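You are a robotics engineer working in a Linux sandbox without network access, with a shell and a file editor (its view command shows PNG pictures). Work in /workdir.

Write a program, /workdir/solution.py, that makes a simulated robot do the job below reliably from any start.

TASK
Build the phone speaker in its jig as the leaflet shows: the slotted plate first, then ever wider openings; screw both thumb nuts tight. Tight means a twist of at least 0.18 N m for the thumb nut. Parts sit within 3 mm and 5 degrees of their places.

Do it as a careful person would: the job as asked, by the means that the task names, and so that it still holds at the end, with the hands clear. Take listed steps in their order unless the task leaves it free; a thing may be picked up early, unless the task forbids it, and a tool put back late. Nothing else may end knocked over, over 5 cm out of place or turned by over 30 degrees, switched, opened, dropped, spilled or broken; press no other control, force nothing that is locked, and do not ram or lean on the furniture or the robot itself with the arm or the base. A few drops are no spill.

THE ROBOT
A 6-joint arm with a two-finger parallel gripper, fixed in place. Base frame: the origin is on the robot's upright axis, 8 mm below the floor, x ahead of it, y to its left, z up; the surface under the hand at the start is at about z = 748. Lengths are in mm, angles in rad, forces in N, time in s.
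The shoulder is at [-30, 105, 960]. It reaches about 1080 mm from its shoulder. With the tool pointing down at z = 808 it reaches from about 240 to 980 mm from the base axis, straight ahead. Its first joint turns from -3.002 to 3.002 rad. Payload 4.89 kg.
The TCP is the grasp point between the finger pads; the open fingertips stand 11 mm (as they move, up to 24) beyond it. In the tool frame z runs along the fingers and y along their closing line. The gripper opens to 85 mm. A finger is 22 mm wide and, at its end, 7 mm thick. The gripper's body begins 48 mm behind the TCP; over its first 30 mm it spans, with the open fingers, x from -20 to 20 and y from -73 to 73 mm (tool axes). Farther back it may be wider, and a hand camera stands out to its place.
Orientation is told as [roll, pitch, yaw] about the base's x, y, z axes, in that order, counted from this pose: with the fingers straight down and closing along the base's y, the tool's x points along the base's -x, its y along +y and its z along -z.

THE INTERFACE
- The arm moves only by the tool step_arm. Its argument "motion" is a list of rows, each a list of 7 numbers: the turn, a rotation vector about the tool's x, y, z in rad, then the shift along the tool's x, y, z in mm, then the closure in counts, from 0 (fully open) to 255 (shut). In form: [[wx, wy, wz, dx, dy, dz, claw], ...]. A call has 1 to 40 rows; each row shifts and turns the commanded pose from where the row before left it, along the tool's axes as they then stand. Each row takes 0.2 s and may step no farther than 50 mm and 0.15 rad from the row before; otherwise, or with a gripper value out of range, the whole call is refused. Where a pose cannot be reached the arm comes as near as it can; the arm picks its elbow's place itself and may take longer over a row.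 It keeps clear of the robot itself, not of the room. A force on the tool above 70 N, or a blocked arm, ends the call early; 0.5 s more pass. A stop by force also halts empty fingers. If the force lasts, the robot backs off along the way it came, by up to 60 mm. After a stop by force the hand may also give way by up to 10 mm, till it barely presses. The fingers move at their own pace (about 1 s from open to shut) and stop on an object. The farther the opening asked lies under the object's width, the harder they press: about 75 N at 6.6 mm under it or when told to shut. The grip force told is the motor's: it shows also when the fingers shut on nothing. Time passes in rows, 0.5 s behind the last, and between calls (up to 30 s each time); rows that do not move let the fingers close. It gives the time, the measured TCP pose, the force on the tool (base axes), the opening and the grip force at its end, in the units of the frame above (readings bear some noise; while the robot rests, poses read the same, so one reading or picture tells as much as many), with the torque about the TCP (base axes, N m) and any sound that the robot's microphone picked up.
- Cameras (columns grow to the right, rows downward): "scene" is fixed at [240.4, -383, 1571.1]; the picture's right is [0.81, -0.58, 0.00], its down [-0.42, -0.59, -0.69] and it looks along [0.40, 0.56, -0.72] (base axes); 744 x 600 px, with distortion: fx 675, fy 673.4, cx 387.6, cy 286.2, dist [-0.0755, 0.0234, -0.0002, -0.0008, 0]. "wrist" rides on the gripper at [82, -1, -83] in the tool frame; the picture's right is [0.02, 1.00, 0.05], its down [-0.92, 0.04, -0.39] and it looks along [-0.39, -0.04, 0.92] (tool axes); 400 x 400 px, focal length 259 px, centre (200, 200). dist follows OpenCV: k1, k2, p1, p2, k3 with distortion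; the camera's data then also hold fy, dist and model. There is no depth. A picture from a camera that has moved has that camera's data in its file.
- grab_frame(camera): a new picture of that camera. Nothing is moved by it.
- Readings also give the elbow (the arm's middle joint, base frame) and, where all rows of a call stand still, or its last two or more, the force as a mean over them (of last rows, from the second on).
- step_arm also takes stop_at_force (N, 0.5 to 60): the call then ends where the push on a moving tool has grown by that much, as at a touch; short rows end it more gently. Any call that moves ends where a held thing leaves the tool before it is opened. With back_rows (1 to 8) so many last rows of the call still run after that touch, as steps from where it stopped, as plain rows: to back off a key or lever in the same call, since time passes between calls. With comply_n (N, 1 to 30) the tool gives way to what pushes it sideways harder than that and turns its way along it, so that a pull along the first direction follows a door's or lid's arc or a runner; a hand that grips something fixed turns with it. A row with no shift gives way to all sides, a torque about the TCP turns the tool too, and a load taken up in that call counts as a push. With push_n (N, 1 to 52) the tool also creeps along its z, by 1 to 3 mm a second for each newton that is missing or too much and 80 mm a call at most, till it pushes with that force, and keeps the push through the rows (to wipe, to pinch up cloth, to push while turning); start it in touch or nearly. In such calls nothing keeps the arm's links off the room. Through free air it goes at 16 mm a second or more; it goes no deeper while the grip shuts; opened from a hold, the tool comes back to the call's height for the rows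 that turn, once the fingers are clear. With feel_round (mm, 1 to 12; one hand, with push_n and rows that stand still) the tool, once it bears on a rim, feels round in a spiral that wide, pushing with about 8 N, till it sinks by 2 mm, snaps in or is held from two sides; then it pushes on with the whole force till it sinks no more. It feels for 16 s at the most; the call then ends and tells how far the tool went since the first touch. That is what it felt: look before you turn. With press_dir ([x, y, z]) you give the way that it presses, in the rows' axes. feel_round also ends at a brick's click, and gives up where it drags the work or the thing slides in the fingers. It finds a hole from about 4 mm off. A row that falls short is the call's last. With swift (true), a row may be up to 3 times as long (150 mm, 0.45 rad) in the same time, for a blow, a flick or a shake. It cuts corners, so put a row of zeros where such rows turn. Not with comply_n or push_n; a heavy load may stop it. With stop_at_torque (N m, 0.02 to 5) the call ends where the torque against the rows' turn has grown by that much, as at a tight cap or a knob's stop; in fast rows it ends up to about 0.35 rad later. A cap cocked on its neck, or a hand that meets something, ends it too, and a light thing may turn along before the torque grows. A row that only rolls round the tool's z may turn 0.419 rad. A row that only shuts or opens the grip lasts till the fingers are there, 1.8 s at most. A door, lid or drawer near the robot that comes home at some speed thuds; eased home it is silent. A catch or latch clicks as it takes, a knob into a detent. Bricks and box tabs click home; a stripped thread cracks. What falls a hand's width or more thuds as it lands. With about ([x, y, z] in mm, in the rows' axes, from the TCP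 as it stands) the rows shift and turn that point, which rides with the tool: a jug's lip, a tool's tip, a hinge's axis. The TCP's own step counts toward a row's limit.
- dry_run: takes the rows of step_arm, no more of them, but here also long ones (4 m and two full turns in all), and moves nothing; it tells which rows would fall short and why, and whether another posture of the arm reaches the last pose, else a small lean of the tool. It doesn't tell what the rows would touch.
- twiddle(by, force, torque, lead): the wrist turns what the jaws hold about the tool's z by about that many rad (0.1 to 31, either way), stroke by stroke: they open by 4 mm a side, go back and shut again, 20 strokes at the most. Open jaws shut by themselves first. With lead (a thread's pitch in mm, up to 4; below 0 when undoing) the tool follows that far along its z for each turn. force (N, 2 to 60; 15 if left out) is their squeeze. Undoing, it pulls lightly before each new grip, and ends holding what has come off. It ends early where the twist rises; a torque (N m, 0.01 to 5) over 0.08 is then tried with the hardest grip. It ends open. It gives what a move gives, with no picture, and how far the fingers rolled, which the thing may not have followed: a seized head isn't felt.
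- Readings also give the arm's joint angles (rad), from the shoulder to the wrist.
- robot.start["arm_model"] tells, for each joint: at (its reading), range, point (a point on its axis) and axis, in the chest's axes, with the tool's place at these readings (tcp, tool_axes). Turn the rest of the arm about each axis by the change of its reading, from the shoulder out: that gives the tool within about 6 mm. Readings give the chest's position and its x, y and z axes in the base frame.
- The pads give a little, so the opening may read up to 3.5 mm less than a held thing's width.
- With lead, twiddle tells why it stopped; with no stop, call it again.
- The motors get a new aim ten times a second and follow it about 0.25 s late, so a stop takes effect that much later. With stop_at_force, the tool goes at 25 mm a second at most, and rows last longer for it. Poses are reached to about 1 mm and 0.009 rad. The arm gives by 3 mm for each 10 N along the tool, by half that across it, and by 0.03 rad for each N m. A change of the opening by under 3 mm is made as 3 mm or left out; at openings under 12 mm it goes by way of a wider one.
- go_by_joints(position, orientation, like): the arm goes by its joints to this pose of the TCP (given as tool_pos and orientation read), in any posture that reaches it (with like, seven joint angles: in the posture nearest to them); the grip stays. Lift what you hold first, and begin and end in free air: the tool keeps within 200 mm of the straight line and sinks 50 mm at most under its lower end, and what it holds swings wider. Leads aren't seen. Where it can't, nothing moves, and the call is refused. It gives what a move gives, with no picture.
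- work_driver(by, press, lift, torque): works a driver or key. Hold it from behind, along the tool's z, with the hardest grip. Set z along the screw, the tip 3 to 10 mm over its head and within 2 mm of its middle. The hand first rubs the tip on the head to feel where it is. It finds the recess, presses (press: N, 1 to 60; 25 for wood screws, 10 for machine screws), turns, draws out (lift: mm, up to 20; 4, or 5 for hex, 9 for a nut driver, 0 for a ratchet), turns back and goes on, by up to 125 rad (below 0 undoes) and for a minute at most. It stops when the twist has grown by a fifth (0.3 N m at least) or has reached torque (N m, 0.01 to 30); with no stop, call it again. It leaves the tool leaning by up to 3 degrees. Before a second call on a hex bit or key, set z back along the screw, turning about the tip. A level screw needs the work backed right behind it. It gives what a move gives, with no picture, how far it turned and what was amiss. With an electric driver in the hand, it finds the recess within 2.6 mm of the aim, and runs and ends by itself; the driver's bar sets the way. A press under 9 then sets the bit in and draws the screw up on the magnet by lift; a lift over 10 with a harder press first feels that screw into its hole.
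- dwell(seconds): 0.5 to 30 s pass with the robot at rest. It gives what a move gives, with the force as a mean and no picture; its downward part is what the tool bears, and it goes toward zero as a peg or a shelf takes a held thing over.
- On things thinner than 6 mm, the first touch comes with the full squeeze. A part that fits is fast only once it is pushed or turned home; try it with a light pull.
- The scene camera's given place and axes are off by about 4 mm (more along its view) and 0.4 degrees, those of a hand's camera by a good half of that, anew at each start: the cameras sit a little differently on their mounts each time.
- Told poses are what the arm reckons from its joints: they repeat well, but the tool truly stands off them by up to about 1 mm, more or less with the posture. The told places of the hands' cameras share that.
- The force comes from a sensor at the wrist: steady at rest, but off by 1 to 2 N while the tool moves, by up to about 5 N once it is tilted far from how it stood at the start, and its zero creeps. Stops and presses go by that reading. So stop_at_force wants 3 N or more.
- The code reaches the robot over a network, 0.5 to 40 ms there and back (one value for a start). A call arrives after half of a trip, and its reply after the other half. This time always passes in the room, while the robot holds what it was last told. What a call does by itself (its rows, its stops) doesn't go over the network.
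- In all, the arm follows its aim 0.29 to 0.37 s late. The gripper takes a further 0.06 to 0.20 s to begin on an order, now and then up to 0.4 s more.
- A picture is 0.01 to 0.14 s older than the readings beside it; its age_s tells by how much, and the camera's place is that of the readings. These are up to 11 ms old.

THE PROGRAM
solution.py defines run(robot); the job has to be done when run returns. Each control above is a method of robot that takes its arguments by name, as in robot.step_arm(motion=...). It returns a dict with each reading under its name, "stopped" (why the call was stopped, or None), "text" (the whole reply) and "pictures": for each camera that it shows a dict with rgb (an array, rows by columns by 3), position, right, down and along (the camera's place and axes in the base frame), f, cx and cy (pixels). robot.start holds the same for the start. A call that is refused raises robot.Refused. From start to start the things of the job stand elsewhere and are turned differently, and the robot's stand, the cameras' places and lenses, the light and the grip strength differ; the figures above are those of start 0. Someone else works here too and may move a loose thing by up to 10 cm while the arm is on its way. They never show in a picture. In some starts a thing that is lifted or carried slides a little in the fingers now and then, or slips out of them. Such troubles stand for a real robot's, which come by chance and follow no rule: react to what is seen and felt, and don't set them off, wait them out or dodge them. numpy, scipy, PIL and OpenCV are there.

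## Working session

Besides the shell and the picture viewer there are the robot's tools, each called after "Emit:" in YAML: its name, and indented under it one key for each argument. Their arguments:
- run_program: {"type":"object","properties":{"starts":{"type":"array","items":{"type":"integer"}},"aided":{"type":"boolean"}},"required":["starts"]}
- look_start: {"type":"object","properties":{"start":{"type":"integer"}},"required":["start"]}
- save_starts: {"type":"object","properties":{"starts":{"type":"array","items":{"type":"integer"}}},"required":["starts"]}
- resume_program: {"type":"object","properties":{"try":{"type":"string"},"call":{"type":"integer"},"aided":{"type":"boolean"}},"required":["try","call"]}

Start 0 reads:
t: 0.0
tool_pos: [384.2, 456.7, 1030.4]
orientation: [-0.002, 0.002, 0.0]
force: [0.0, 0.0, 0.0]
torque: [0.0, 0.0, 0.0]
grip_width: 85.2
grip_force: 0.1
joint angles: [0.712, 0.159, 0.0, 1.688, 1.845, 1.571, 0.712]
elbow: [106.1, 49.0, 1380.0]
chest position: [-0.1, -0.1, 960.2]
chest axes: [[1.0, 0.0, 0.0], [0.0, 1.0, 0.0], [0.0, 0.0, 1.0]]
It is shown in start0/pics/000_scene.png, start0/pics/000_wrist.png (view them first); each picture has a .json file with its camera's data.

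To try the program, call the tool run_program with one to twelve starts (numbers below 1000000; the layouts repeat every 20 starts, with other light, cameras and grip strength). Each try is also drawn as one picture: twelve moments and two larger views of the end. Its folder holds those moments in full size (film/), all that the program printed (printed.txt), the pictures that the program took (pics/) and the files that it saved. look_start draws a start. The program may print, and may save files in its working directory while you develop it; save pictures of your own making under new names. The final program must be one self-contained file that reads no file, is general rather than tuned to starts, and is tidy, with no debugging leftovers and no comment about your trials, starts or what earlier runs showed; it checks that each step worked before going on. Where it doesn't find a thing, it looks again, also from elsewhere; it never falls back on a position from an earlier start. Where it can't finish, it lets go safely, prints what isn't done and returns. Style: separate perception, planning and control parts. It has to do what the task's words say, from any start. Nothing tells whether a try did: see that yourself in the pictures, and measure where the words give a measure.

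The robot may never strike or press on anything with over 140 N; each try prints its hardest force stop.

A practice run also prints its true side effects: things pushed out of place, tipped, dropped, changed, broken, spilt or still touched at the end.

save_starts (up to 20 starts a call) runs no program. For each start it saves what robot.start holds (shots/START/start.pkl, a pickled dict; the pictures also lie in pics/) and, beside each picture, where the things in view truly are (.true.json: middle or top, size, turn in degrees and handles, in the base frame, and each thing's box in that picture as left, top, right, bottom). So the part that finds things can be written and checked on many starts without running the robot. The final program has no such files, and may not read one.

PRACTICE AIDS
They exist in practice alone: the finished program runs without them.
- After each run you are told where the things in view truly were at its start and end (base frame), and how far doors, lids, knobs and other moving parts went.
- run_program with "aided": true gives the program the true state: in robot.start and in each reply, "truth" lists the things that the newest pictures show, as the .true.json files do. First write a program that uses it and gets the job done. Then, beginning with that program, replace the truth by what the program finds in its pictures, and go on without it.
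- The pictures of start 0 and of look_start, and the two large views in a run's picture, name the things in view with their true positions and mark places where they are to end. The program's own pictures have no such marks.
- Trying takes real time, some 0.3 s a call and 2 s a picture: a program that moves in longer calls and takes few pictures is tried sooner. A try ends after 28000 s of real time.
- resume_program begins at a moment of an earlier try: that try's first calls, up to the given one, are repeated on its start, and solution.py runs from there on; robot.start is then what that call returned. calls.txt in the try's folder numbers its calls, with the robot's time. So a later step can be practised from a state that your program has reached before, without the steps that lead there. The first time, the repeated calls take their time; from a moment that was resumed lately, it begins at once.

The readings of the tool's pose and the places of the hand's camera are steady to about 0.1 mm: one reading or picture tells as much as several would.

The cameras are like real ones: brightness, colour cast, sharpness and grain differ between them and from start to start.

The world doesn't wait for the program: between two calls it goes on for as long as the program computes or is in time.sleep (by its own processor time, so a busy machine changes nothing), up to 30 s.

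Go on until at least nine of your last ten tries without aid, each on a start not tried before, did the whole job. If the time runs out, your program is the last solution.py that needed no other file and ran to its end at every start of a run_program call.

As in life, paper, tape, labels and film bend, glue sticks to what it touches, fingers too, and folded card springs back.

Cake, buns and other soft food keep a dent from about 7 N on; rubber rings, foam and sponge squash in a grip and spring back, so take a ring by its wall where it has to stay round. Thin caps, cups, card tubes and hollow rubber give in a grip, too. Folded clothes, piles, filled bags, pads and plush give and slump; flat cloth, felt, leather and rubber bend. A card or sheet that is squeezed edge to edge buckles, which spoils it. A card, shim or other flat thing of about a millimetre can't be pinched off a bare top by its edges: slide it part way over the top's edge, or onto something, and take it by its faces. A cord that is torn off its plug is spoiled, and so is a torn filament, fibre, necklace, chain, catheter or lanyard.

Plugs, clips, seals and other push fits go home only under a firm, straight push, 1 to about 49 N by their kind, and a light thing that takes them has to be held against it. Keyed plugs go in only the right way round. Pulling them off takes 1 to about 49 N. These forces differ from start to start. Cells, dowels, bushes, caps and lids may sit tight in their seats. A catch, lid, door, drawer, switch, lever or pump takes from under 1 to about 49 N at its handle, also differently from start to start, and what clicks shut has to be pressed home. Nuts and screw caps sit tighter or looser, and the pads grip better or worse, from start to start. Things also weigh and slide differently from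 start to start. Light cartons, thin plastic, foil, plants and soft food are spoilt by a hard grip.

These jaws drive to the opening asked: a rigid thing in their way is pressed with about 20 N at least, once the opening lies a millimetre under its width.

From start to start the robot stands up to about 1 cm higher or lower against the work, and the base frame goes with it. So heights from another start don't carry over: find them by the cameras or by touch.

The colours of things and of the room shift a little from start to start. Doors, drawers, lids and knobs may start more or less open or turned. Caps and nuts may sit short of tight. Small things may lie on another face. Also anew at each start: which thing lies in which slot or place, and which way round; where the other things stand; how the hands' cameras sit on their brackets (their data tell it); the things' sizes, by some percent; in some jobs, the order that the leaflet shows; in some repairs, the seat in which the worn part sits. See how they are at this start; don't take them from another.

```bash
cd /workdir; ls -laR . | head -50; cat start0/pics/*.json; nproc; python3 -c "import cv2, scipy, numpy; print(cv2.__version__, scipy.__version__, numpy.__version__)"
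```

```text
.:
total 16
drwxr-xr-x  4 agent agent 4096 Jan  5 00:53 .
drwxr-xr-x 22 root  root  4096 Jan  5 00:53 ..
drwxr-xr-x  2 agent agent 4096 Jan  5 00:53 pics
drwxr-xr-x  3 agent agent 4096 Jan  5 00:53 start0

./pics:
total 8
drwxr-xr-x 2 agent agent 4096 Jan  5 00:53 .
drwxr-xr-x 4 agent agent 4096 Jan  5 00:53 ..

./start0:
total 12
drwxr-xr-x 3 agent agent 4096 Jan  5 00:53 .
drwxr-xr-x 4 agent agent 4096 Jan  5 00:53 ..
drwxr-xr-x 2 agent agent 4096 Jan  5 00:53 pics

./start0/pics:
total 800
drwxr-xr-x 2 agent agent   4096 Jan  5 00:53 .
drwxr-xr-x 3 agent agent   4096 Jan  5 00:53 ..
-rw-r--r-- 1 agent agent    276 Jan  1  1970 000_scene.json
-rw-r--r-- 1 agent agent 619211 Jan  1  1970 000_scene.png
-rw-r--r-- 1 agent agent    197 Jan  1  1970 000_wrist.json
-rw-r--r-- 1 agent agent 176351 Jan  1  1970 000_wrist.png
{"position": [240.4, -383.0, 1571.1], "right": [0.8116, -0.5842, 0.0], "down": [-0.4222, -0.5864, -0.6913], "along": [0.4039, 0.561, -0.7226], "f": 675.0, "cx": 387.6, "cy": 286.2, "fy": 673.4, "dist": [-0.0755, 0.0234, -0.0002, -0.0008, 0], "model": "radial", "age_s": 0.052}{"position": [302.3, 456.3, 1113.6], "right": [-0.0182, 0.9985, -0.0512], "down": [0.9227, 0.0366, 0.3838], "along": [0.3851, -0.0403, -0.922], "f": 258.6, "cx": 200.0, "cy": 200.0, "age_s": 0.046}2
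4.12.0 1.16.1 2.3.5
```

View /workdir/start0/pics/000_scene.png

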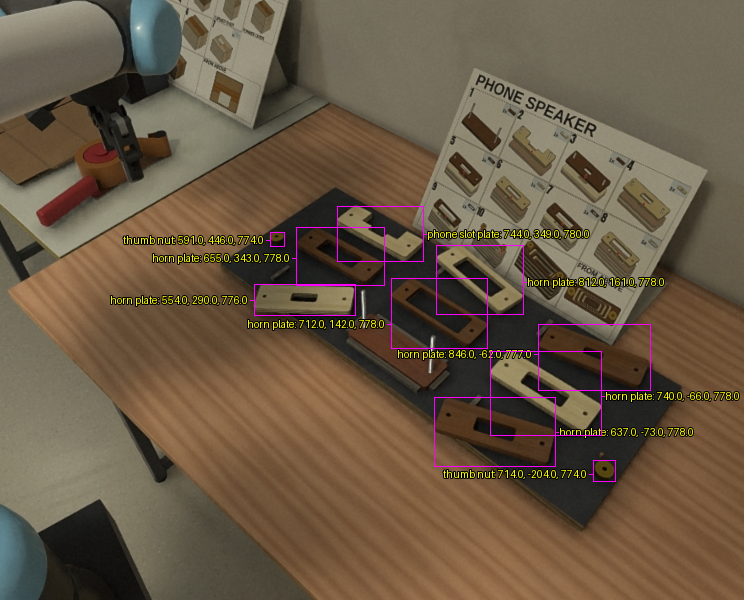

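View /workdir/start0/pics/000_wrist.png

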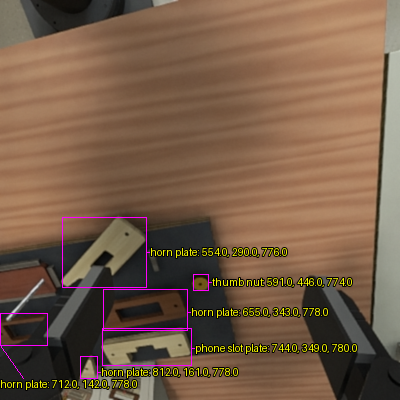

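Emit:
save_starts:
  starts: [0,1,2,3,4,5,6,7,8,9,10,11,12,13,14,15,16,17,18,19]

```text
shots/0: start.pkl, pics/000_scene.true.json, pics/000_wrist.true.json
shots/1: start.pkl, pics/000_scene.true.json, pics/000_wrist.true.json
shots/2: start.pkl, pics/000_scene.true.json, pics/000_wrist.true.json
shots/3: start.pkl, pics/000_scene.true.json, pics/000_wrist.true.json
shots/4: start.pkl, pics/000_scene.true.json, pics/000_wrist.true.json
shots/5: start.pkl, pics/000_scene.true.json, pics/000_wrist.true.json
shots/6: start.pkl, pics/000_scene.true.json, pics/000_wrist.true.json
shots/7: start.pkl, pics/000_scene.true.json, pics/000_wrist.true.json
shots/8: start.pkl, pics/000_scene.true.json, pics/000_wrist.true.json
shots/9: start.pkl, pics/000_scene.true.json, pics/000_wrist.true.json
shots/10: start.pkl, pics/000_scene.true.json, pics/000_wrist.true.json
shots/11: start.pkl, pics/000_scene.true.json, pics/000_wrist.true.json
shots/12: start.pkl, pics/000_scene.true.json, pics/000_wrist.true.json
shots/13: start.pkl, pics/000_scene.true.json, pics/000_wrist.true.json
shots/14: start.pkl, pics/000_scene.true.json, pics/000_wrist.true.json
shots/15: start.pkl, pics/000_scene.true.json, pics/000_wrist.true.json
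shots/16: start.pkl, pics/000_scene.true.json, pics/000_wrist.true.json
shots/17: start.pkl, pics/000_scene.true.json, pics/000_wrist.true.json
shots/18: start.pkl, pics/000_scene.true.json, pics/000_wrist.true.json
shots/19: start.pkl, pics/000_scene.true.json, pics/000_wrist.true.json
```

```bash
cd /workdir; ls -R shots | head -30; cat shots/0/pics/*scene.true.json; python3 -c "
import pickle
d=pickle.load(open('shots/0/start.pkl','rb'))
for k,v in d.items():
    if k!='pictures': print(k,v)
for c,p in d['pictures'].items(): print(c,{k:(v if k!='rgb' else v.shape) for k,v in p.items()})
"
```

```text
shots:
0
1
10
11
12
13
14
15
16
17
18
19
2
3
4
5
6
7
8
9

shots/0:
pics
start.pkl

shots/0/pics:
000_scene.json
000_scene.png
000_scene.true.json
{"time_s": 0.0, "things": [{"name": "phone slot plate", "centre": [744.0, 349.0, 780.0], "size": [157.0, 55.0, 12.0], "yaw": -74.0, "tilt": 0, "foot_top_z": [774.0, 786.0], "box": [337, 206, 423, 261]}, {"name": "horn plate", "centre": [846.0, -62.0, 777.0], "size": [157.0, 55.0, 9.0], "yaw": -68.0, "tilt": 4, "foot_top_z": [767.0, 787.0], "box": [538, 324, 650, 390]}, {"name": "horn plate", "centre": [554.0, 290.0, 776.0], "size": [157.0, 55.0, 9.0], "yaw": 139.0, "tilt": 4, "foot_top_z": [767.0, 786.0], "box": [254, 284, 355, 315]}, {"name": "horn plate", "centre": [637.0, -73.0, 778.0], "size": [157.0, 55.0, 9.0], "yaw": -56.0, "tilt": 0, "foot_top_z": [774.0, 783.0], "box": [434, 397, 555, 466]}, {"name": "horn plate", "centre": [740.0, -66.0, 778.0], "size": [157.0, 55.0, 9.0], "yaw": -76.0, "tilt": 0, "foot_top_z": [774.0, 783.0], "box": [490, 351, 601, 435]}, {"name": "horn plate", "centre": [655.0, 343.0, 778.0], "size": [157.0, 55.0, 9.0], "yaw": -73.0, "tilt": 0, "foot_top_z": [774.0, 783.0], "box": [296, 227, 384, 285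]}, {"name": "horn plate", "centre": [812.0, 161.0, 778.0], "size": [157.0, 55.0, 9.0], "yaw": -88.0, "tilt": 0, "foot_top_z": [774.0, 783.0], "box": [436, 245, 523, 314]}, {"name": "horn plate", "centre": [712.0, 142.0, 778.0], "size": [157.0, 55.0, 9.0], "yaw": -77.0, "tilt": 0, "foot_top_z": [774.0, 783.0], "box": [391, 278, 487, 348]}, {"name": "thumb nut", "centre": [591.0, 446.0, 774.0], "size": [25.0, 25.0, 14.0], "yaw": 56.0, "tilt": 0, "foot_top_z": [767.0, 781.0], "box": [270, 232, 284, 246]}, {"name": "thumb nut", "centre": [714.0, -204.0, 774.0], "size": [25.0, 25.0, 14.0], "yaw": 5.0, "tilt": 0, "foot_top_z": [767.0, 781.0], "box": [593, 460, 615, 481]}]}stopped None
text t: 0.0
tool_pos: [384.2, 456.7, 1030.4]
orientation: [-0.002, 0.002, 0.0]
force: [0.0, 0.0, 0.0]
torque: [0.0, 0.0, 0.0]
grip_width: 85.2
grip_force: 0.1
joint angles: [0.712, 0.159, 0.0, 1.688, 1.845, 1.571, 0.712]
elbow: [106.1, 49.0, 1380.0]
chest position: [-0.1, -0.1, 960.2]
chest axes: [[1.0, 0.0, 0.0], [0.0, 1.0, 0.0], [0.0, 0.0, 1.0]]
t 0.0
tool_pos [384.2, 456.7, 1030.4]
orientation [-0.002, 0.002, 0.0]
force [0.0, 0.0, 0.0]
torque [0.0, 0.0, 0.0]
grip_width 85.2
grip_force 0.1
joint angles [0.712, 0.159, 0.0, 1.688, 1.845, 1.571, 0.712]
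elbow [106.1, 49.0, 1380.0]
chest position [-0.1, -0.1, 960.2]
chest axes [[1.0, 0.0, 0.0], [0.0, 1.0, 0.0], [0.0, 0.0, 1.0]]
arm_model {'at': [0.71209, 0.159, 0.0, 1.68791, 1.84516, 1.57132, 0.71157], 'range': [[-2.96706, 2.96706], [-1.65806, 1.95477], [0.0, 0.0], [0.03491, 2.86234], [-1.15192, 4.76475], [-2.96706, 2.96706], [-3.05433, 3.05433]], 'point': [[60.0, 0.0, 0.0], [-30.2, 104.5, 0.0], [-30.2, 104.5, 0.0], [106.4, 49.3, 419.6], [391.9, 295.7, 312.8], [308.9, 391.9, 312.8], [384.5, 457.0, 212.6]], 'axis': [[0.0, 0.0, 1.0], [-0.6534, 0.757, 0.0], [0.0, 0.0, 0.0], [-0.6534, 0.757, 0.0], [0.6534, -0.757, 0.0], [-0.757, -0.6534, 0.0018], [-0.001, -0.0017, -1.0]], 'slides': [False, False, False, False, False, False, False], 'tcp': [384.4, 456.8, 70.5], 'tool_axes': [[-1.0, -0.0005, 0.001], [-0.0005, 1.0, -0.0017], [-0.001, -0.0017, -1.0]]}
scene {'position': array([ 240.4, -383. , 1571.1]), 'right': array([ 0.8116, -0.5842,  0.    ]), 'down': array([-0.4222, -0.5864, -0.6913]), 'along': array([ 0.4039,  0.561 , -0.7226]), 'f': 675.0, 'cx': 387.6, 'cy': 286.2, 'fy': 673.4, 'dist': array([-0.0755,  0.0234, -0.0002, -0.0008,  0.    ]), 'model': 'radial', 'age_s': 0.052, 'rgb': (600, 744, 3)}
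wrist {'position': array([ 302.3,  456.3, 1113.6]), 'right': array([-0.0182,  0.9985, -0.0512]), 'down': array([0.9227, 0.0366, 0.3838]), 'along': array([ 0.3851, -0.0403, -0.922 ]), 'f': 258.6, 'cx': 200.0, 'cy': 200.0, 'age_s': 0.046, 'rgb': (400, 400, 3)}
```

```bash
cd /workdir; mkdir -p dev; cat > dev/mont.py <<'E'
import pickle,cv2,numpy as np,json
for g in range(5):
    ims=[]
    for s in range(4*g,4*g+4):
        d=pickle.load(open(f'shots/{s}/start.pkl','rb'))
        im=d['pictures']['scene']['rgb'][:,:,::-1].copy()
        cv2.putText(im,str(s),(10,590),0,1,(0,255,255),2)
        ims.append(im)
    cv2.imwrite(f'dev/m{g}.png',np.vstack([np.hstack(ims[:2]),np.hstack(ims[2:])]))
for s in range(20):
    d=pickle.load(open(f'shots/{s}/start.pkl','rb'))
    print(s,d['tool_pos'],d['orientation'],d['pictures']['scene']['position'],d['pictures']['scene']['f'],d['pictures']['wrist']['f'])
    for t in json.load(open(f'shots/{s}/pics/000_scene.true.json'))['things']:
        print('   ',t['name'],t['centre'],t['size'],t['yaw'],t['tilt'],t['foot_top_z'])
d=pickle.load(open(f'shots/0/start.pkl','rb'))
im=d['pictures']['scene']['rgb'][:,:,::-1]
cv2.imwrite('dev/a.png',cv2.resize(im[50:350,400:720],None,fx=4,fy=4,interpolation=cv2.INTER_CUBIC))
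cv2.imwrite('dev/b.png',cv2.resize(im[180:540,210:700],None,fx=3,fy=3,interpolation=cv2.INTER_CUBIC))
E
python3 dev/mont.py
```

```text
0 [384.2, 456.7, 1030.4] [-0.002, 0.002, 0.0] [ 240.4 -383.  1571.1] 675.0 258.6
    phone slot plate [744.0, 349.0, 780.0] [157.0, 55.0, 12.0] -74.0 0 [774.0, 786.0]
    horn plate [846.0, -62.0, 777.0] [157.0, 55.0, 9.0] -68.0 4 [767.0, 787.0]
    horn plate [554.0, 290.0, 776.0] [157.0, 55.0, 9.0] 139.0 4 [767.0, 786.0]
    horn plate [637.0, -73.0, 778.0] [157.0, 55.0, 9.0] -56.0 0 [774.0, 783.0]
    horn plate [740.0, -66.0, 778.0] [157.0, 55.0, 9.0] -76.0 0 [774.0, 783.0]
    horn plate [655.0, 343.0, 778.0] [157.0, 55.0, 9.0] -73.0 0 [774.0, 783.0]
    horn plate [812.0, 161.0, 778.0] [157.0, 55.0, 9.0] -88.0 0 [774.0, 783.0]
    horn plate [712.0, 142.0, 778.0] [157.0, 55.0, 9.0] -77.0 0 [774.0, 783.0]
    thumb nut [591.0, 446.0, 774.0] [25.0, 25.0, 14.0] 56.0 0 [767.0, 781.0]
    thumb nut [714.0, -204.0, 774.0] [25.0, 25.0, 14.0] 5.0 0 [767.0, 781.0]
1 [618.2, 89.1, 1029.6] [0.0, 0.0, 0.0] [ -71.1 1017.6 2191. ] 762.4 223.9
    phone slot plate [583.0, 377.0, 781.0] [156.0, 55.0, 12.0] 84.0 0 [776.0, 787.0]
    horn plate [751.0, 12.0, 780.0] [156.0, 55.0, 9.0] 82.0 0 [776.0, 784.0]
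    horn plate [505.0, 378.0, 780.0] [156.0, 55.0, 9.0] -88.0 0 [776.0, 784.0]
    horn plate [731.0, 192.0, 780.0] [156.0, 55.0, 9.0] -79.0 0 [776.0, 784.0]
    horn plate [541.0, -21.0, 780.0] [156.0, 55.0, 9.0] 119.0 0 [776.0, 784.0]
    horn plate [701.0, 392.0, 780.0] [156.0, 55.0, 9.0] 103.0 0 [776.0, 784.0]
    horn plate [624.0, 192.0, 780.0] [156.0, 55.0, 9.0] -92.0 0 [776.0, 784.0]
    horn plate [662.0, -18.0, 780.0] [156.0, 55.0, 9.0] 82.0 0 [776.0, 784.0]
    thumb nut [519.0, 492.0, 776.0] [25.0, 25.0, 14.0] 83.0 0 [769.0, 782.0]
    thumb nut [616.0, -116.0, 776.0] [25.0, 25.0, 14.0] 49.0 0 [769.0, 782.0]
    speaker back [531.0, 171.0, 815.0] [156.0, 54.0, 92.0] -83.0 0 [769.0, 861.0]
    grey project board [618.0, 182.0, 763.0] [711.0, 283.0, 27.0] -83.0 0 [750.0, 776.0]
    speaker leaflet [874.0, 248.0, 882.0] [420.0, 193.0, 265.0] -84.0 0 [750.0, 1015.0]
2 [513.2, 359.5, 989.6] [0.002, 0.0, 0.0] [ 157.7 -488.6 1542.5] 699.0 250.8
    phone slot plate [824.0, -111.0, 762.0] [157.0, 55.0, 12.0] -93.0 0 [756.0, 768.0]
    horn plate [749.0, 83.0, 761.0] [157.0, 55.0, 9.0] 61.0 0 [756.0, 765.0]
    horn plate [836.0, 74.0, 761.0] [157.0, 55.0, 9.0] 71.0 0 [756.0, 765.0]
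    horn plate [584.0, -305.0, 761.0] [157.0, 55.0, 9.0] 87.0 0 [756.0, 765.0]
    horn plate [792.0, -338.0, 761.0] [157.0, 55.0, 9.0] -101.0 0 [756.0, 765.0]
    horn plate [645.0, 100.0, 761.0] [157.0, 55.0, 9.0] -105.0 0 [756.0, 765.0]
    horn plate [707.0, -312.0, 761.0] [157.0, 55.0, 9.0] 89.0 0 [756.0, 765.0]
    horn plate [728.0, -118.0, 761.0] [157.0, 55.0, 9.0] -98.0 0 [756.0, 765.0]
    thumb nut [726.0, 195.0, 756.0] [26.0, 26.0, 14.0] -66.0 0 [749.0, 763.0]
    thumb nut [652.0, -424.0, 756.0] [26.0, 26.0, 14.0] -26.0 0 [749.0, 763.0]
    red tape gun [693.0, 552.0, 759.0] [307.0, 125.0, 58.0] 38.0 0 [730.0, 788.0]
3 [490.8, 270.1, 1029.8] [0.0, 0.0, 0.0] [ 470.3  674.  1341.8] 739.9 210.9
    phone slot plate [643.0, 81.0, 761.0] [150.0, 53.0, 11.0] -97.0 0 [756.0, 767.0]
    horn plate [697.0, -316.0, 760.0] [150.0, 53.0, 8.0] 64.0 0 [756.0, 764.0]
    horn plate [561.0, 101.0, 760.0] [150.0, 53.0, 8.0] -100.0 0 [756.0, 764.0]
    horn plate [485.0, -275.0, 758.0] [150.0, 53.0, 8.0] -124.0 3 [749.0, 767.0]
    horn plate [703.0, -94.0, 760.0] [150.0, 53.0, 8.0] -106.0 0 [756.0, 764.0]
    horn plate [733.0, 69.0, 760.0] [150.0, 53.0, 8.0] -97.0 0 [756.0, 764.0]
    horn plate [602.0, -291.0, 760.0] [150.0, 53.0, 8.0] 79.0 0 [756.0, 764.0]
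    horn plate [625.0, -111.0, 760.0] [150.0, 53.0, 8.0] -97.0 0 [756.0, 764.0]
    thumb nut [603.0, 211.0, 756.0] [24.0, 24.0, 13.0] -114.0 0 [749.0, 762.0]
4 [526.3, 191.6, 1036.5] [0.0, 0.0, 0.0] [-179.9  793.9 1370.7] 688.1 233.2
    phone slot plate [499.0, 763.0, 768.0] [158.0, 55.0, 12.0] -31.0 0 [762.0, 774.0]
    horn plate [753.0, 449.0, 766.0] [158.0, 55.0, 9.0] 116.0 0 [762.0, 771.0]
    horn plate [656.0, 378.0, 766.0] [158.0, 55.0, 9.0] -45.0 0 [762.0, 771.0]
    horn plate [376.0, 635.0, 766.0] [158.0, 55.0, 9.0] -42.0 0 [762.0, 771.0]
    horn plate [611.0, 316.0, 766.0] [158.0, 55.0, 9.0] 136.0 0 [762.0, 771.0]
    horn plate [618.0, 583.0, 766.0] [158.0, 55.0, 9.0] 126.0 0 [762.0, 771.0]
    horn plate [446.0, 686.0, 766.0] [158.0, 55.0, 9.0] 144.0 7 [755.0, 777.0]
    horn plate [555.0, 542.0, 766.0] [158.0, 55.0, 9.0] -53.0 0 [762.0, 771.0]
    thumb nut [313.0, 751.0, 762.0] [26.0, 26.0, 14.0] -175.0 0 [755.0, 769.0]
    thumb nut [698.0, 239.0, 762.0] [26.0, 26.0, 14.0] -56.0 0 [755.0, 769.0]
    speaker back [475.0, 482.0, 802.0] [158.0, 55.0, 94.0] -53.0 0 [755.0, 849.0]
    grey project board [546.0, 535.0, 749.0] [722.0, 287.0, 27.0] -53.0 0 [736.0, 763.0]
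5 [342.0, 293.8, 1003.9] [0.0, 0.0, 0.0] [ 644.7 -280.8 1599.6] 626.7 231.6
    phone slot plate [763.0, 136.0, 773.0] [152.0, 53.0, 11.0] 152.0 0 [768.0, 779.0]
    horn plate [846.0, 184.0, 772.0] [152.0, 53.0, 9.0] 137.0 0 [768.0, 776.0]
    horn plate [473.0, 416.0, 772.0] [152.0, 53.0, 9.0] -56.0 0 [768.0, 776.0]
    horn plate [735.0, 359.0, 772.0] [152.0, 53.0, 9.0] -56.0 0 [768.0, 776.0]
    horn plate [557.0, 480.0, 772.0] [152.0, 53.0, 9.0] -69.0 0 [768.0, 776.0]
    horn plate [682.0, 66.0, 770.0] [152.0, 53.0, 9.0] 144.0 3 [761.0, 778.0]
    horn plate [636.0, 515.0, 772.0] [152.0, 53.0, 9.0] 102.0 0 [768.0, 776.0]
    horn plate [665.0, 311.0, 772.0] [152.0, 53.0, 9.0] -56.0 0 [768.0, 776.0]
    thumb nut [456.0, 522.0, 768.0] [25.0, 25.0, 13.0] -69.0 0 [761.0, 774.0]
    thumb nut [777.0, 22.0, 768.0] [25.0, 25.0, 13.0] 111.0 0 [761.0, 774.0]
    speaker back [585.0, 256.0, 806.0] [152.0, 53.0, 90.0] -56.0 0 [761.0, 851.0]
    grey project board [655.0, 304.0, 756.0] [695.0, 276.0, 26.0] -56.0 0 [742.0, 769.0]
6 [444.8, -255.3, 998.8] [0.0, 0.0, 0.0] [  91.8 1035.9 2083.6] 762.4 250.8
    phone slot plate [664.0, 194.0, 765.0] [158.0, 55.0, 12.0] 72.0 0 [759.0, 771.0]
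    horn plate [554.0, 224.0, 763.0] [158.0, 55.0, 9.0] -95.0 0 [759.0, 768.0]
    horn plate [716.0, -213.0, 763.0] [158.0, 55.0, 9.0] -113.0 0 [759.0, 768.0]
    horn plate [512.0, -197.0, 763.0] [158.0, 55.0, 9.0] -87.0 0 [759.0, 768.0]
    horn plate [733.0, -34.0, 763.0] [158.0, 55.0, 9.0] 98.0 0 [759.0, 768.0]
    horn plate [749.0, 192.0, 763.0] [158.0, 55.0, 9.0] -96.0 0 [759.0, 768.0]
    horn plate [642.0, -10.0, 763.0] [158.0, 55.0, 9.0] 87.0 0 [759.0, 768.0]
    horn plate [609.0, -189.0, 763.0] [158.0, 55.0, 9.0] -102.0 1 [757.0, 768.0]
    thumb nut [593.0, 332.0, 759.0] [26.0, 26.0, 14.0] -86.0 0 [752.0, 766.0]
    thumb nut [544.0, -329.0, 759.0] [26.0, 26.0, 14.0] -162.0 0 [752.0, 766.0]
    speaker back [541.0, 11.0, 798.0] [158.0, 55.0, 93.0] -96.0 0 [752.0, 845.0]
    grey project board [629.0, 2.0, 746.0] [719.0, 286.0, 27.0] -96.0 0 [733.0, 760.0]
7 [431.1, 209.0, 1053.8] [0.0, 0.002, 0.0] [ 344.  -378.7 1610.3] 705.6 235.0
    phone slot plate [634.0, -107.0, 776.0] [160.0, 56.0, 12.0] 96.0 0 [770.0, 782.0]
    horn plate [560.0, 288.0, 774.0] [160.0, 56.0, 9.0] 102.0 0 [770.0, 779.0]
    horn plate [829.0, -82.0, 774.0] [160.0, 56.0, 9.0] 100.0 0 [770.0, 779.0]
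    horn plate [777.0, 133.0, 774.0] [160.0, 56.0, 9.0] 99.0 0 [770.0, 779.0]
    horn plate [641.0, 300.0, 774.0] [160.0, 56.0, 9.0] -78.0 0 [770.0, 779.0]
    horn plate [750.0, 327.0, 774.0] [160.0, 56.0, 9.0] -78.0 0 [770.0, 779.0]
    horn plate [737.0, -93.0, 774.0] [160.0, 56.0, 9.0] -78.0 0 [770.0, 779.0]
    horn plate [703.0, 109.0, 774.0] [160.0, 56.0, 9.0] -78.0 0 [770.0, 779.0]
    thumb nut [586.0, 438.0, 770.0] [26.0, 26.0, 14.0] 86.0 0 [763.0, 777.0]
    thumb nut [695.0, -239.0, 770.0] [26.0, 26.0, 14.0] -67.0 0 [763.0, 777.0]
    speaker back [603.0, 89.0, 810.0] [160.0, 56.0, 94.0] -78.0 0 [763.0, 857.0]
    grey project board [691.0, 106.0, 757.0] [728.0, 289.0, 27.0] -78.0 0 [743.0, 771.0]
8 [614.9, 148.6, 1033.6] [-0.002, 0.0, 0.0] [  95.2  929.  1641.8] 754.8 227.5
    phone slot plate [648.0, -85.0, 781.0] [156.0, 55.0, 12.0] -73.0 0 [775.0, 787.0]
    horn plate [830.0, 115.0, 780.0] [156.0, 55.0, 9.0] -97.0 0 [775.0, 784.0]
    horn plate [827.0, 314.0, 780.0] [156.0, 55.0, 9.0] -100.0 0 [775.0, 784.0]
    horn plate [762.0, -114.0, 780.0] [156.0, 55.0, 9.0] -94.0 0 [775.0, 784.0]
    horn plate [861.0, -78.0, 780.0] [156.0, 55.0, 9.0] -98.0 0 [775.0, 784.0]
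    horn plate [621.0, 301.0, 780.0] [156.0, 55.0, 9.0] -57.0 0 [775.0, 784.0]
    horn plate [717.0, 307.0, 780.0] [156.0, 55.0, 9.0] 111.0 0 [775.0, 784.0]
    horn plate [747.0, 98.0, 780.0] [156.0, 55.0, 9.0] -86.0 0 [775.0, 784.0]
    thumb nut [692.0, 417.0, 775.0] [25.0, 25.0, 14.0] -65.0 0 [768.0, 782.0]
    thumb nut [698.0, -212.0, 775.0] [25.0, 25.0, 14.0] -105.0 0 [768.0, 782.0]
    speaker back [648.0, 91.0, 815.0] [156.0, 54.0, 92.0] -86.0 0 [768.0, 861.0]
    grey project board [736.0, 97.0, 763.0] [712.0, 283.0, 27.0] -86.0 0 [749.0, 776.0]
    speaker leaflet [980.0, 112.0, 882.0] [420.0, 193.0, 265.0] -86.0 0 [749.0, 1015.0]
9 [438.5, -108.8, 1090.6] [0.0, 0.0, 0.002] [ 258.7  666.6 1578.8] 640.0 223.0
    phone slot plate [611.0, -5.0, 764.0] [149.0, 52.0, 11.0] -79.0 0 [759.0, 770.0]
    horn plate [708.0, 22.0, 763.0] [149.0, 52.0, 8.0] -61.0 0 [759.0, 767.0]
    horn plate [508.0, 388.0, 763.0] [149.0, 52.0, 8.0] -91.0 0 [759.0, 767.0]
    horn plate [703.0, 419.0, 763.0] [149.0, 52.0, 8.0] 78.0 0 [759.0, 767.0]
    horn plate [589.0, 408.0, 763.0] [149.0, 52.0, 8.0] -87.0 0 [759.0, 767.0]
    horn plate [795.0, 64.0, 763.0] [149.0, 52.0, 8.0] -73.0 0 [759.0, 767.0]
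    horn plate [754.0, 247.0, 763.0] [149.0, 52.0, 8.0] 84.0 0 [759.0, 767.0]
    horn plate [652.0, 226.0, 763.0] [149.0, 52.0, 8.0] 93.0 0 [759.0, 767.0]
    thumb nut [521.0, 526.0, 759.0] [24.0, 24.0, 13.0] -128.0 0 [752.0, 765.0]
    thumb nut [700.0, -75.0, 759.0] [24.0, 24.0, 13.0] -102.0 0 [752.0, 765.0]
10 [497.9, 161.8, 1083.7] [0.002, -0.002, -0.003] [ 333.6 -442.9 1603.6] 754.8 235.3
    phone slot plate [792.0, -123.0, 768.0] [149.0, 52.0, 11.0] 119.0 0 [763.0, 774.0]
    horn plate [620.0, 211.0, 767.0] [149.0, 52.0, 8.0] 100.0 0 [763.0, 771.0]
    horn plate [663.0, 44.0, 767.0] [149.0, 52.0, 8.0] 101.0 0 [763.0, 771.0]
    horn plate [521.0, 215.0, 767.0] [149.0, 52.0, 8.0] 94.0 0 [763.0, 771.0]
    horn plate [595.0, -178.0, 767.0] [149.0, 52.0, 8.0] 73.0 0 [763.0, 771.0]
    horn plate [707.0, 248.0, 767.0] [149.0, 52.0, 8.0] -79.0 0 [763.0, 771.0]
    horn plate [694.0, -145.0, 767.0] [149.0, 52.0, 8.0] -79.0 0 [763.0, 771.0]
    horn plate [732.0, 57.0, 767.0] [149.0, 52.0, 8.0] -80.0 0 [763.0, 771.0]
    thumb nut [537.0, 315.0, 763.0] [24.0, 24.0, 13.0] 110.0 0 [756.0, 769.0]
    thumb nut [662.0, -283.0, 763.0] [24.0, 24.0, 13.0] 89.0 0 [756.0, 769.0]
    speaker back [570.0, 25.0, 800.0] [149.0, 52.0, 88.0] -79.0 0 [756.0, 844.0]
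    grey project board [652.0, 42.0, 751.0] [681.0, 271.0, 26.0] -79.0 0 [738.0, 764.0]
11 [564.1, -63.0, 1022.3] [0.0, 0.0, 0.0] [ 150.9  556.8 1493.6] 685.4 207.4
    phone slot plate [644.0, 265.0, 768.0] [148.0, 52.0, 11.0] -87.0 0 [763.0, 774.0]
    horn plate [658.0, -128.0, 767.0] [148.0, 52.0, 8.0] -98.0 0 [763.0, 771.0]
    horn plate [661.0, 76.0, 767.0] [148.0, 52.0, 8.0] -73.0 0 [763.0, 771.0]
    horn plate [570.0, -93.0, 767.0] [148.0, 52.0, 8.0] -101.0 0 [763.0, 771.0]
    horn plate [744.0, 81.0, 767.0] [148.0, 52.0, 8.0] 93.0 0 [763.0, 771.0]
    horn plate [734.0, 270.0, 767.0] [148.0, 52.0, 8.0] -87.0 0 [763.0, 771.0]
    horn plate [750.0, -119.0, 767.0] [148.0, 52.0, 8.0] 75.0 0 [763.0, 771.0]
    horn plate [564.0, 256.0, 767.0] [148.0, 52.0, 8.0] -81.0 0 [763.0, 771.0]
    thumb nut [580.0, 379.0, 763.0] [24.0, 24.0, 13.0] -125.0 0 [756.0, 769.0]
    thumb nut [614.0, -232.0, 763.0] [24.0, 24.0, 13.0] 48.0 0 [756.0, 769.0]
    speaker back [567.0, 71.0, 800.0] [148.0, 52.0, 87.0] -87.0 0 [756.0, 844.0]
    grey project board [650.0, 76.0, 751.0] [675.0, 268.0, 25.0] -87.0 0 [738.0, 764.0]
    speaker leaflet [906.0, 71.0, 871.0] [420.0, 193.0, 265.0] -87.0 0 [738.0, 1004.0]
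12 [453.9, 229.0, 1083.0] [0.0, 0.0, 0.0] [ 153.4 -425.6 1633.2] 652.5 224.6
    phone slot plate [771.0, 40.0, 778.0] [157.0, 55.0, 12.0] -91.0 0 [772.0, 784.0]
    horn plate [696.0, -342.0, 776.0] [157.0, 55.0, 9.0] 88.0 0 [772.0, 781.0]
    horn plate [599.0, 95.0, 776.0] [157.0, 55.0, 9.0] 66.0 0 [772.0, 781.0]
    horn plate [745.0, -154.0, 776.0] [157.0, 55.0, 9.0] 87.0 0 [772.0, 781.0]
    horn plate [530.0, -288.0, 776.0] [157.0, 55.0, 9.0] -111.0 0 [772.0, 781.0]
    horn plate [670.0, 77.0, 776.0] [157.0, 55.0, 9.0] -111.0 0 [772.0, 781.0]
    horn plate [613.0, -325.0, 776.0] [157.0, 55.0, 9.0] -91.0 0 [772.0, 781.0]
    horn plate [640.0, -116.0, 776.0] [157.0, 55.0, 9.0] -108.0 0 [772.0, 781.0]
    thumb nut [646.0, 215.0, 772.0] [26.0, 26.0, 14.0] 81.0 0 [765.0, 779.0]
    thumb nut [525.0, -439.0, 772.0] [26.0, 26.0, 14.0] -84.0 0 [765.0, 779.0]
13 [547.9, 177.5, 1073.8] [0.0, 0.0, 0.0] [ 156.7 -428.5 1500.3] 677.6 222.4
    phone slot plate [855.0, 161.0, 764.0] [154.0, 54.0, 12.0] -87.0 0 [758.0, 769.0]
    horn plate [800.0, -240.0, 762.0] [154.0, 54.0, 9.0] 80.0 0 [758.0, 766.0]
    horn plate [644.0, 165.0, 762.0] [154.0, 54.0, 9.0] 70.0 0 [758.0, 766.0]
    horn plate [827.0, -40.0, 762.0] [154.0, 54.0, 9.0] 70.0 0 [758.0, 766.0]
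    horn plate [734.0, -4.0, 762.0] [154.0, 54.0, 9.0] 93.0 0 [757.0, 767.0]
    horn plate [756.0, 165.0, 762.0] [154.0, 54.0, 9.0] 88.0 0 [758.0, 766.0]
    horn plate [689.0, -233.0, 762.0] [154.0, 54.0, 9.0] 66.0 0 [758.0, 766.0]
    horn plate [592.0, -191.0, 761.0] [154.0, 54.0, 9.0] 88.0 7 [751.0, 772.0]
    thumb nut [736.0, 271.0, 758.0] [25.0, 25.0, 14.0] 72.0 0 [751.0, 765.0]
    thumb nut [607.0, -349.0, 758.0] [25.0, 25.0, 14.0] -4.0 0 [751.0, 765.0]
    speaker back [634.0, -16.0, 797.0] [154.0, 54.0, 91.0] -99.0 0 [751.0, 842.0]
    grey project board [720.0, -30.0, 745.0] [705.0, 280.0, 27.0] -99.0 0 [732.0, 759.0]
14 [478.1, -208.4, 1059.0] [-0.001, 0.0, 0.0] [ 335.2  505.4 1487.5] 661.2 254.0
    phone slot plate [534.0, -289.0, 773.0] [155.0, 54.0, 12.0] 77.0 0 [767.0, 779.0]
    horn plate [720.0, -312.0, 772.0] [155.0, 54.0, 9.0] -97.0 0 [767.0, 776.0]
    horn plate [604.0, 95.0, 772.0] [155.0, 54.0, 9.0] -100.0 0 [767.0, 776.0]
    horn plate [756.0, -112.0, 772.0] [155.0, 54.0, 9.0] 81.0 0 [767.0, 776.0]
    horn plate [710.0, 83.0, 772.0] [155.0, 54.0, 9.0] 106.0 0 [767.0, 776.0]
    horn plate [788.0, 63.0, 772.0] [155.0, 54.0, 9.0] -79.0 0 [767.0, 776.0]
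    horn plate [628.0, -312.0, 772.0] [155.0, 54.0, 9.0] -100.0 0 [767.0, 776.0]
    horn plate [669.0, -118.0, 772.0] [155.0, 54.0, 9.0] -100.0 0 [767.0, 776.0]
    thumb nut [694.0, 189.0, 767.0] [25.0, 25.0, 14.0] -174.0 0 [760.0, 774.0]
    thumb nut [539.0, -417.0, 767.0] [25.0, 25.0, 14.0] 35.0 0 [760.0, 774.0]
    speaker back [572.0, -101.0, 806.0] [155.0, 54.0, 91.0] -100.0 0 [760.0, 852.0]
    grey project board [657.0, -116.0, 755.0] [705.0, 280.0, 27.0] -100.0 0 [742.0, 768.0]
15 [527.9, -183.5, 1080.6] [-0.002, 0.002, 0.001] [ 464.1  457.1 1581.7] 604.3 240.1
    phone slot plate [740.0, -293.0, 769.0] [157.0, 55.0, 12.0] -98.0 0 [763.0, 775.0]
    horn plate [755.0, 77.0, 768.0] [157.0, 55.0, 9.0] 96.0 0 [763.0, 772.0]
    horn plate [667.0, 90.0, 768.0] [157.0, 55.0, 9.0] 87.0 0 [763.0, 772.0]
    horn plate [861.0, -117.0, 768.0] [157.0, 55.0, 9.0] -82.0 0 [763.0, 772.0]
    horn plate [623.0, -309.0, 768.0] [157.0, 55.0, 9.0] 67.0 0 [763.0, 772.0]
    horn plate [880.0, 85.0, 768.0] [157.0, 55.0, 9.0] 71.0 0 [763.0, 772.0]
    horn plate [832.0, -327.0, 768.0] [157.0, 55.0, 9.0] -96.0 0 [763.0, 772.0]
    horn plate [758.0, -115.0, 768.0] [157.0, 55.0, 9.0] -97.0 0 [763.0, 772.0]
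    thumb nut [753.0, 232.0, 763.0] [26.0, 26.0, 14.0] -161.0 0 [756.0, 770.0]
    thumb nut [645.0, -418.0, 763.0] [26.0, 26.0, 14.0] 98.0 0 [756.0, 770.0]
    speaker back [658.0, -103.0, 803.0] [157.0, 55.0, 93.0] -97.0 0 [756.0, 849.0]
    grey project board [746.0, -113.0, 751.0] [717.0, 285.0, 27.0] -97.0 0 [737.0, 764.0]
16 [462.2, -233.4, 1098.0] [-0.002, 0.002, 0.0] [ 239.1  417.7 1551.2] 669.6 237.3
    phone slot plate [737.0, 176.0, 780.0] [150.0, 52.0, 11.0] -89.0 0 [774.0, 786.0]
    horn plate [826.0, -207.0, 779.0] [150.0, 52.0, 8.0] 87.0 0 [774.0, 783.0]
    horn plate [824.0, -7.0, 779.0] [150.0, 52.0, 8.0] -83.0 0 [774.0, 783.0]
    horn plate [825.0, 165.0, 779.0] [150.0, 52.0, 8.0] -94.0 0 [774.0, 783.0]
    horn plate [661.0, -216.0, 779.0] [150.0, 52.0, 8.0] 76.0 0 [774.0, 783.0]
    horn plate [638.0, 197.0, 779.0] [150.0, 52.0, 8.0] -99.0 0 [774.0, 783.0]
    horn plate [744.0, -207.0, 779.0] [150.0, 52.0, 8.0] -89.0 0 [774.0, 783.0]
    horn plate [747.0, -16.0, 779.0] [150.0, 52.0, 8.0] -89.0 0 [774.0, 783.0]
    thumb nut [690.0, 318.0, 774.0] [24.0, 24.0, 13.0] -166.0 0 [768.0, 781.0]
    thumb nut [719.0, -318.0, 774.0] [24.0, 24.0, 13.0] 10.0 0 [768.0, 781.0]
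    speaker back [652.0, -17.0, 812.0] [150.0, 52.0, 88.0] -89.0 0 [768.0, 856.0]
17 [584.2, -175.4, 1040.4] [0.0, 0.0, 0.0] [  78.  1026.7 2070.8] 754.8 209.8
    phone slot plate [627.0, 249.0, 780.0] [158.0, 55.0, 12.0] 80.0 0 [774.0, 786.0]
    horn plate [815.0, 7.0, 779.0] [158.0, 55.0, 9.0] 82.0 0 [774.0, 783.0]
    horn plate [827.0, -169.0, 779.0] [158.0, 55.0, 9.0] -90.0 0 [774.0, 783.0]
    horn plate [822.0, 229.0, 779.0] [158.0, 55.0, 9.0] 78.0 0 [774.0, 783.0]
    horn plate [635.0, -170.0, 779.0] [158.0, 55.0, 9.0] -90.0 0 [774.0, 783.0]
    horn plate [738.0, 222.0, 779.0] [158.0, 55.0, 9.0] -89.0 0 [774.0, 783.0]
    horn plate [731.0, -170.0, 779.0] [158.0, 55.0, 9.0] -90.0 0 [774.0, 783.0]
    horn plate [736.0, 33.0, 779.0] [158.0, 55.0, 9.0] -90.0 0 [774.0, 783.0]
    thumb nut [672.0, 378.0, 774.0] [26.0, 26.0, 14.0] 114.0 0 [767.0, 781.0]
    thumb nut [661.0, -301.0, 774.0] [26.0, 26.0, 14.0] 125.0 0 [767.0, 781.0]
    speaker back [636.0, 33.0, 814.0] [158.0, 55.0, 93.0] -90.0 0 [767.0, 861.0]
    grey project board [725.0, 33.0, 762.0] [722.0, 287.0, 27.0] -90.0 0 [748.0, 775.0]
18 [393.4, -311.1, 1098.2] [-0.002, 0.0, 0.002] [ 778.   285.  1457.2] 609.1 241.9
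    phone slot plate [639.0, -199.0, 765.0] [156.0, 55.0, 12.0] -95.0 4 [754.0, 776.0]
    horn plate [744.0, -237.0, 766.0] [156.0, 55.0, 9.0] 49.0 0 [761.0, 770.0]
    horn plate [555.0, -590.0, 766.0] [156.0, 55.0, 9.0] 56.0 0 [761.0, 770.0]
    horn plate [690.0, -463.0, 766.0] [156.0, 55.0, 9.0] -130.0 0 [761.0, 770.0]
    horn plate [479.0, -569.0, 766.0] [156.0, 55.0, 9.0] 57.0 0 [761.0, 770.0]
    horn plate [390.0, -516.0, 765.0] [156.0, 55.0, 9.0] -141.0 7 [754.0, 776.0]
    horn plate [804.0, -298.0, 766.0] [156.0, 55.0, 9.0] 58.0 0 [761.0, 770.0]
    horn plate [613.0, -408.0, 766.0] [156.0, 55.0, 9.0] -129.0 0 [761.0, 770.0]
    thumb nut [773.0, -104.0, 761.0] [25.0, 25.0, 14.0] 110.0 0 [754.0, 768.0]
    thumb nut [388.0, -629.0, 761.0] [25.0, 25.0, 14.0] 157.0 0 [754.0, 768.0]
    speaker back [536.0, -346.0, 800.0] [156.0, 54.0, 92.0] -129.0 0 [754.0, 846.0]
    grey project board [604.0, -401.0, 749.0] [711.0, 282.0, 27.0] -129.0 0 [735.0, 762.0]
19 [545.1, 132.5, 1004.9] [0.0, -0.002, -0.002] [ 231.2  974.2 1567.3] 754.8 255.0
    phone slot plate [734.0, 61.0, 769.0] [154.0, 54.0, 12.0] -83.0 0 [763.0, 774.0]
    horn plate [704.0, -131.0, 767.0] [154.0, 54.0, 9.0] 90.0 0 [763.0, 772.0]
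    horn plate [719.0, 254.0, 767.0] [154.0, 54.0, 9.0] 76.0 0 [763.0, 772.0]
    horn plate [617.0, -114.0, 767.0] [154.0, 54.0, 9.0] -108.0 0 [763.0, 772.0]
    horn plate [827.0, 65.0, 767.0] [154.0, 54.0, 9.0] -105.0 0 [763.0, 772.0]
    horn plate [807.0, 273.0, 767.0] [154.0, 54.0, 9.0] -92.0 0 [763.0, 772.0]
    horn plate [804.0, -117.0, 767.0] [154.0, 54.0, 9.0] 98.0 0 [763.0, 772.0]
    horn plate [628.0, 250.0, 766.0] [154.0, 54.0, 9.0] -95.0 7 [756.0, 776.0]
    thumb nut [708.0, 376.0, 763.0] [25.0, 25.0, 13.0] -53.0 0 [756.0, 770.0]
    thumb nut [663.0, -263.0, 763.0] [25.0, 25.0, 13.0] -92.0 0 [756.0, 770.0]
    speaker back [634.0, 76.0, 802.0] [154.0, 53.0, 91.0] -92.0 0 [756.0, 847.0]
    grey project board [720.0, 73.0, 751.0] [701.0, 278.0, 26.0] -92.0 0 [737.0, 764.0]
```

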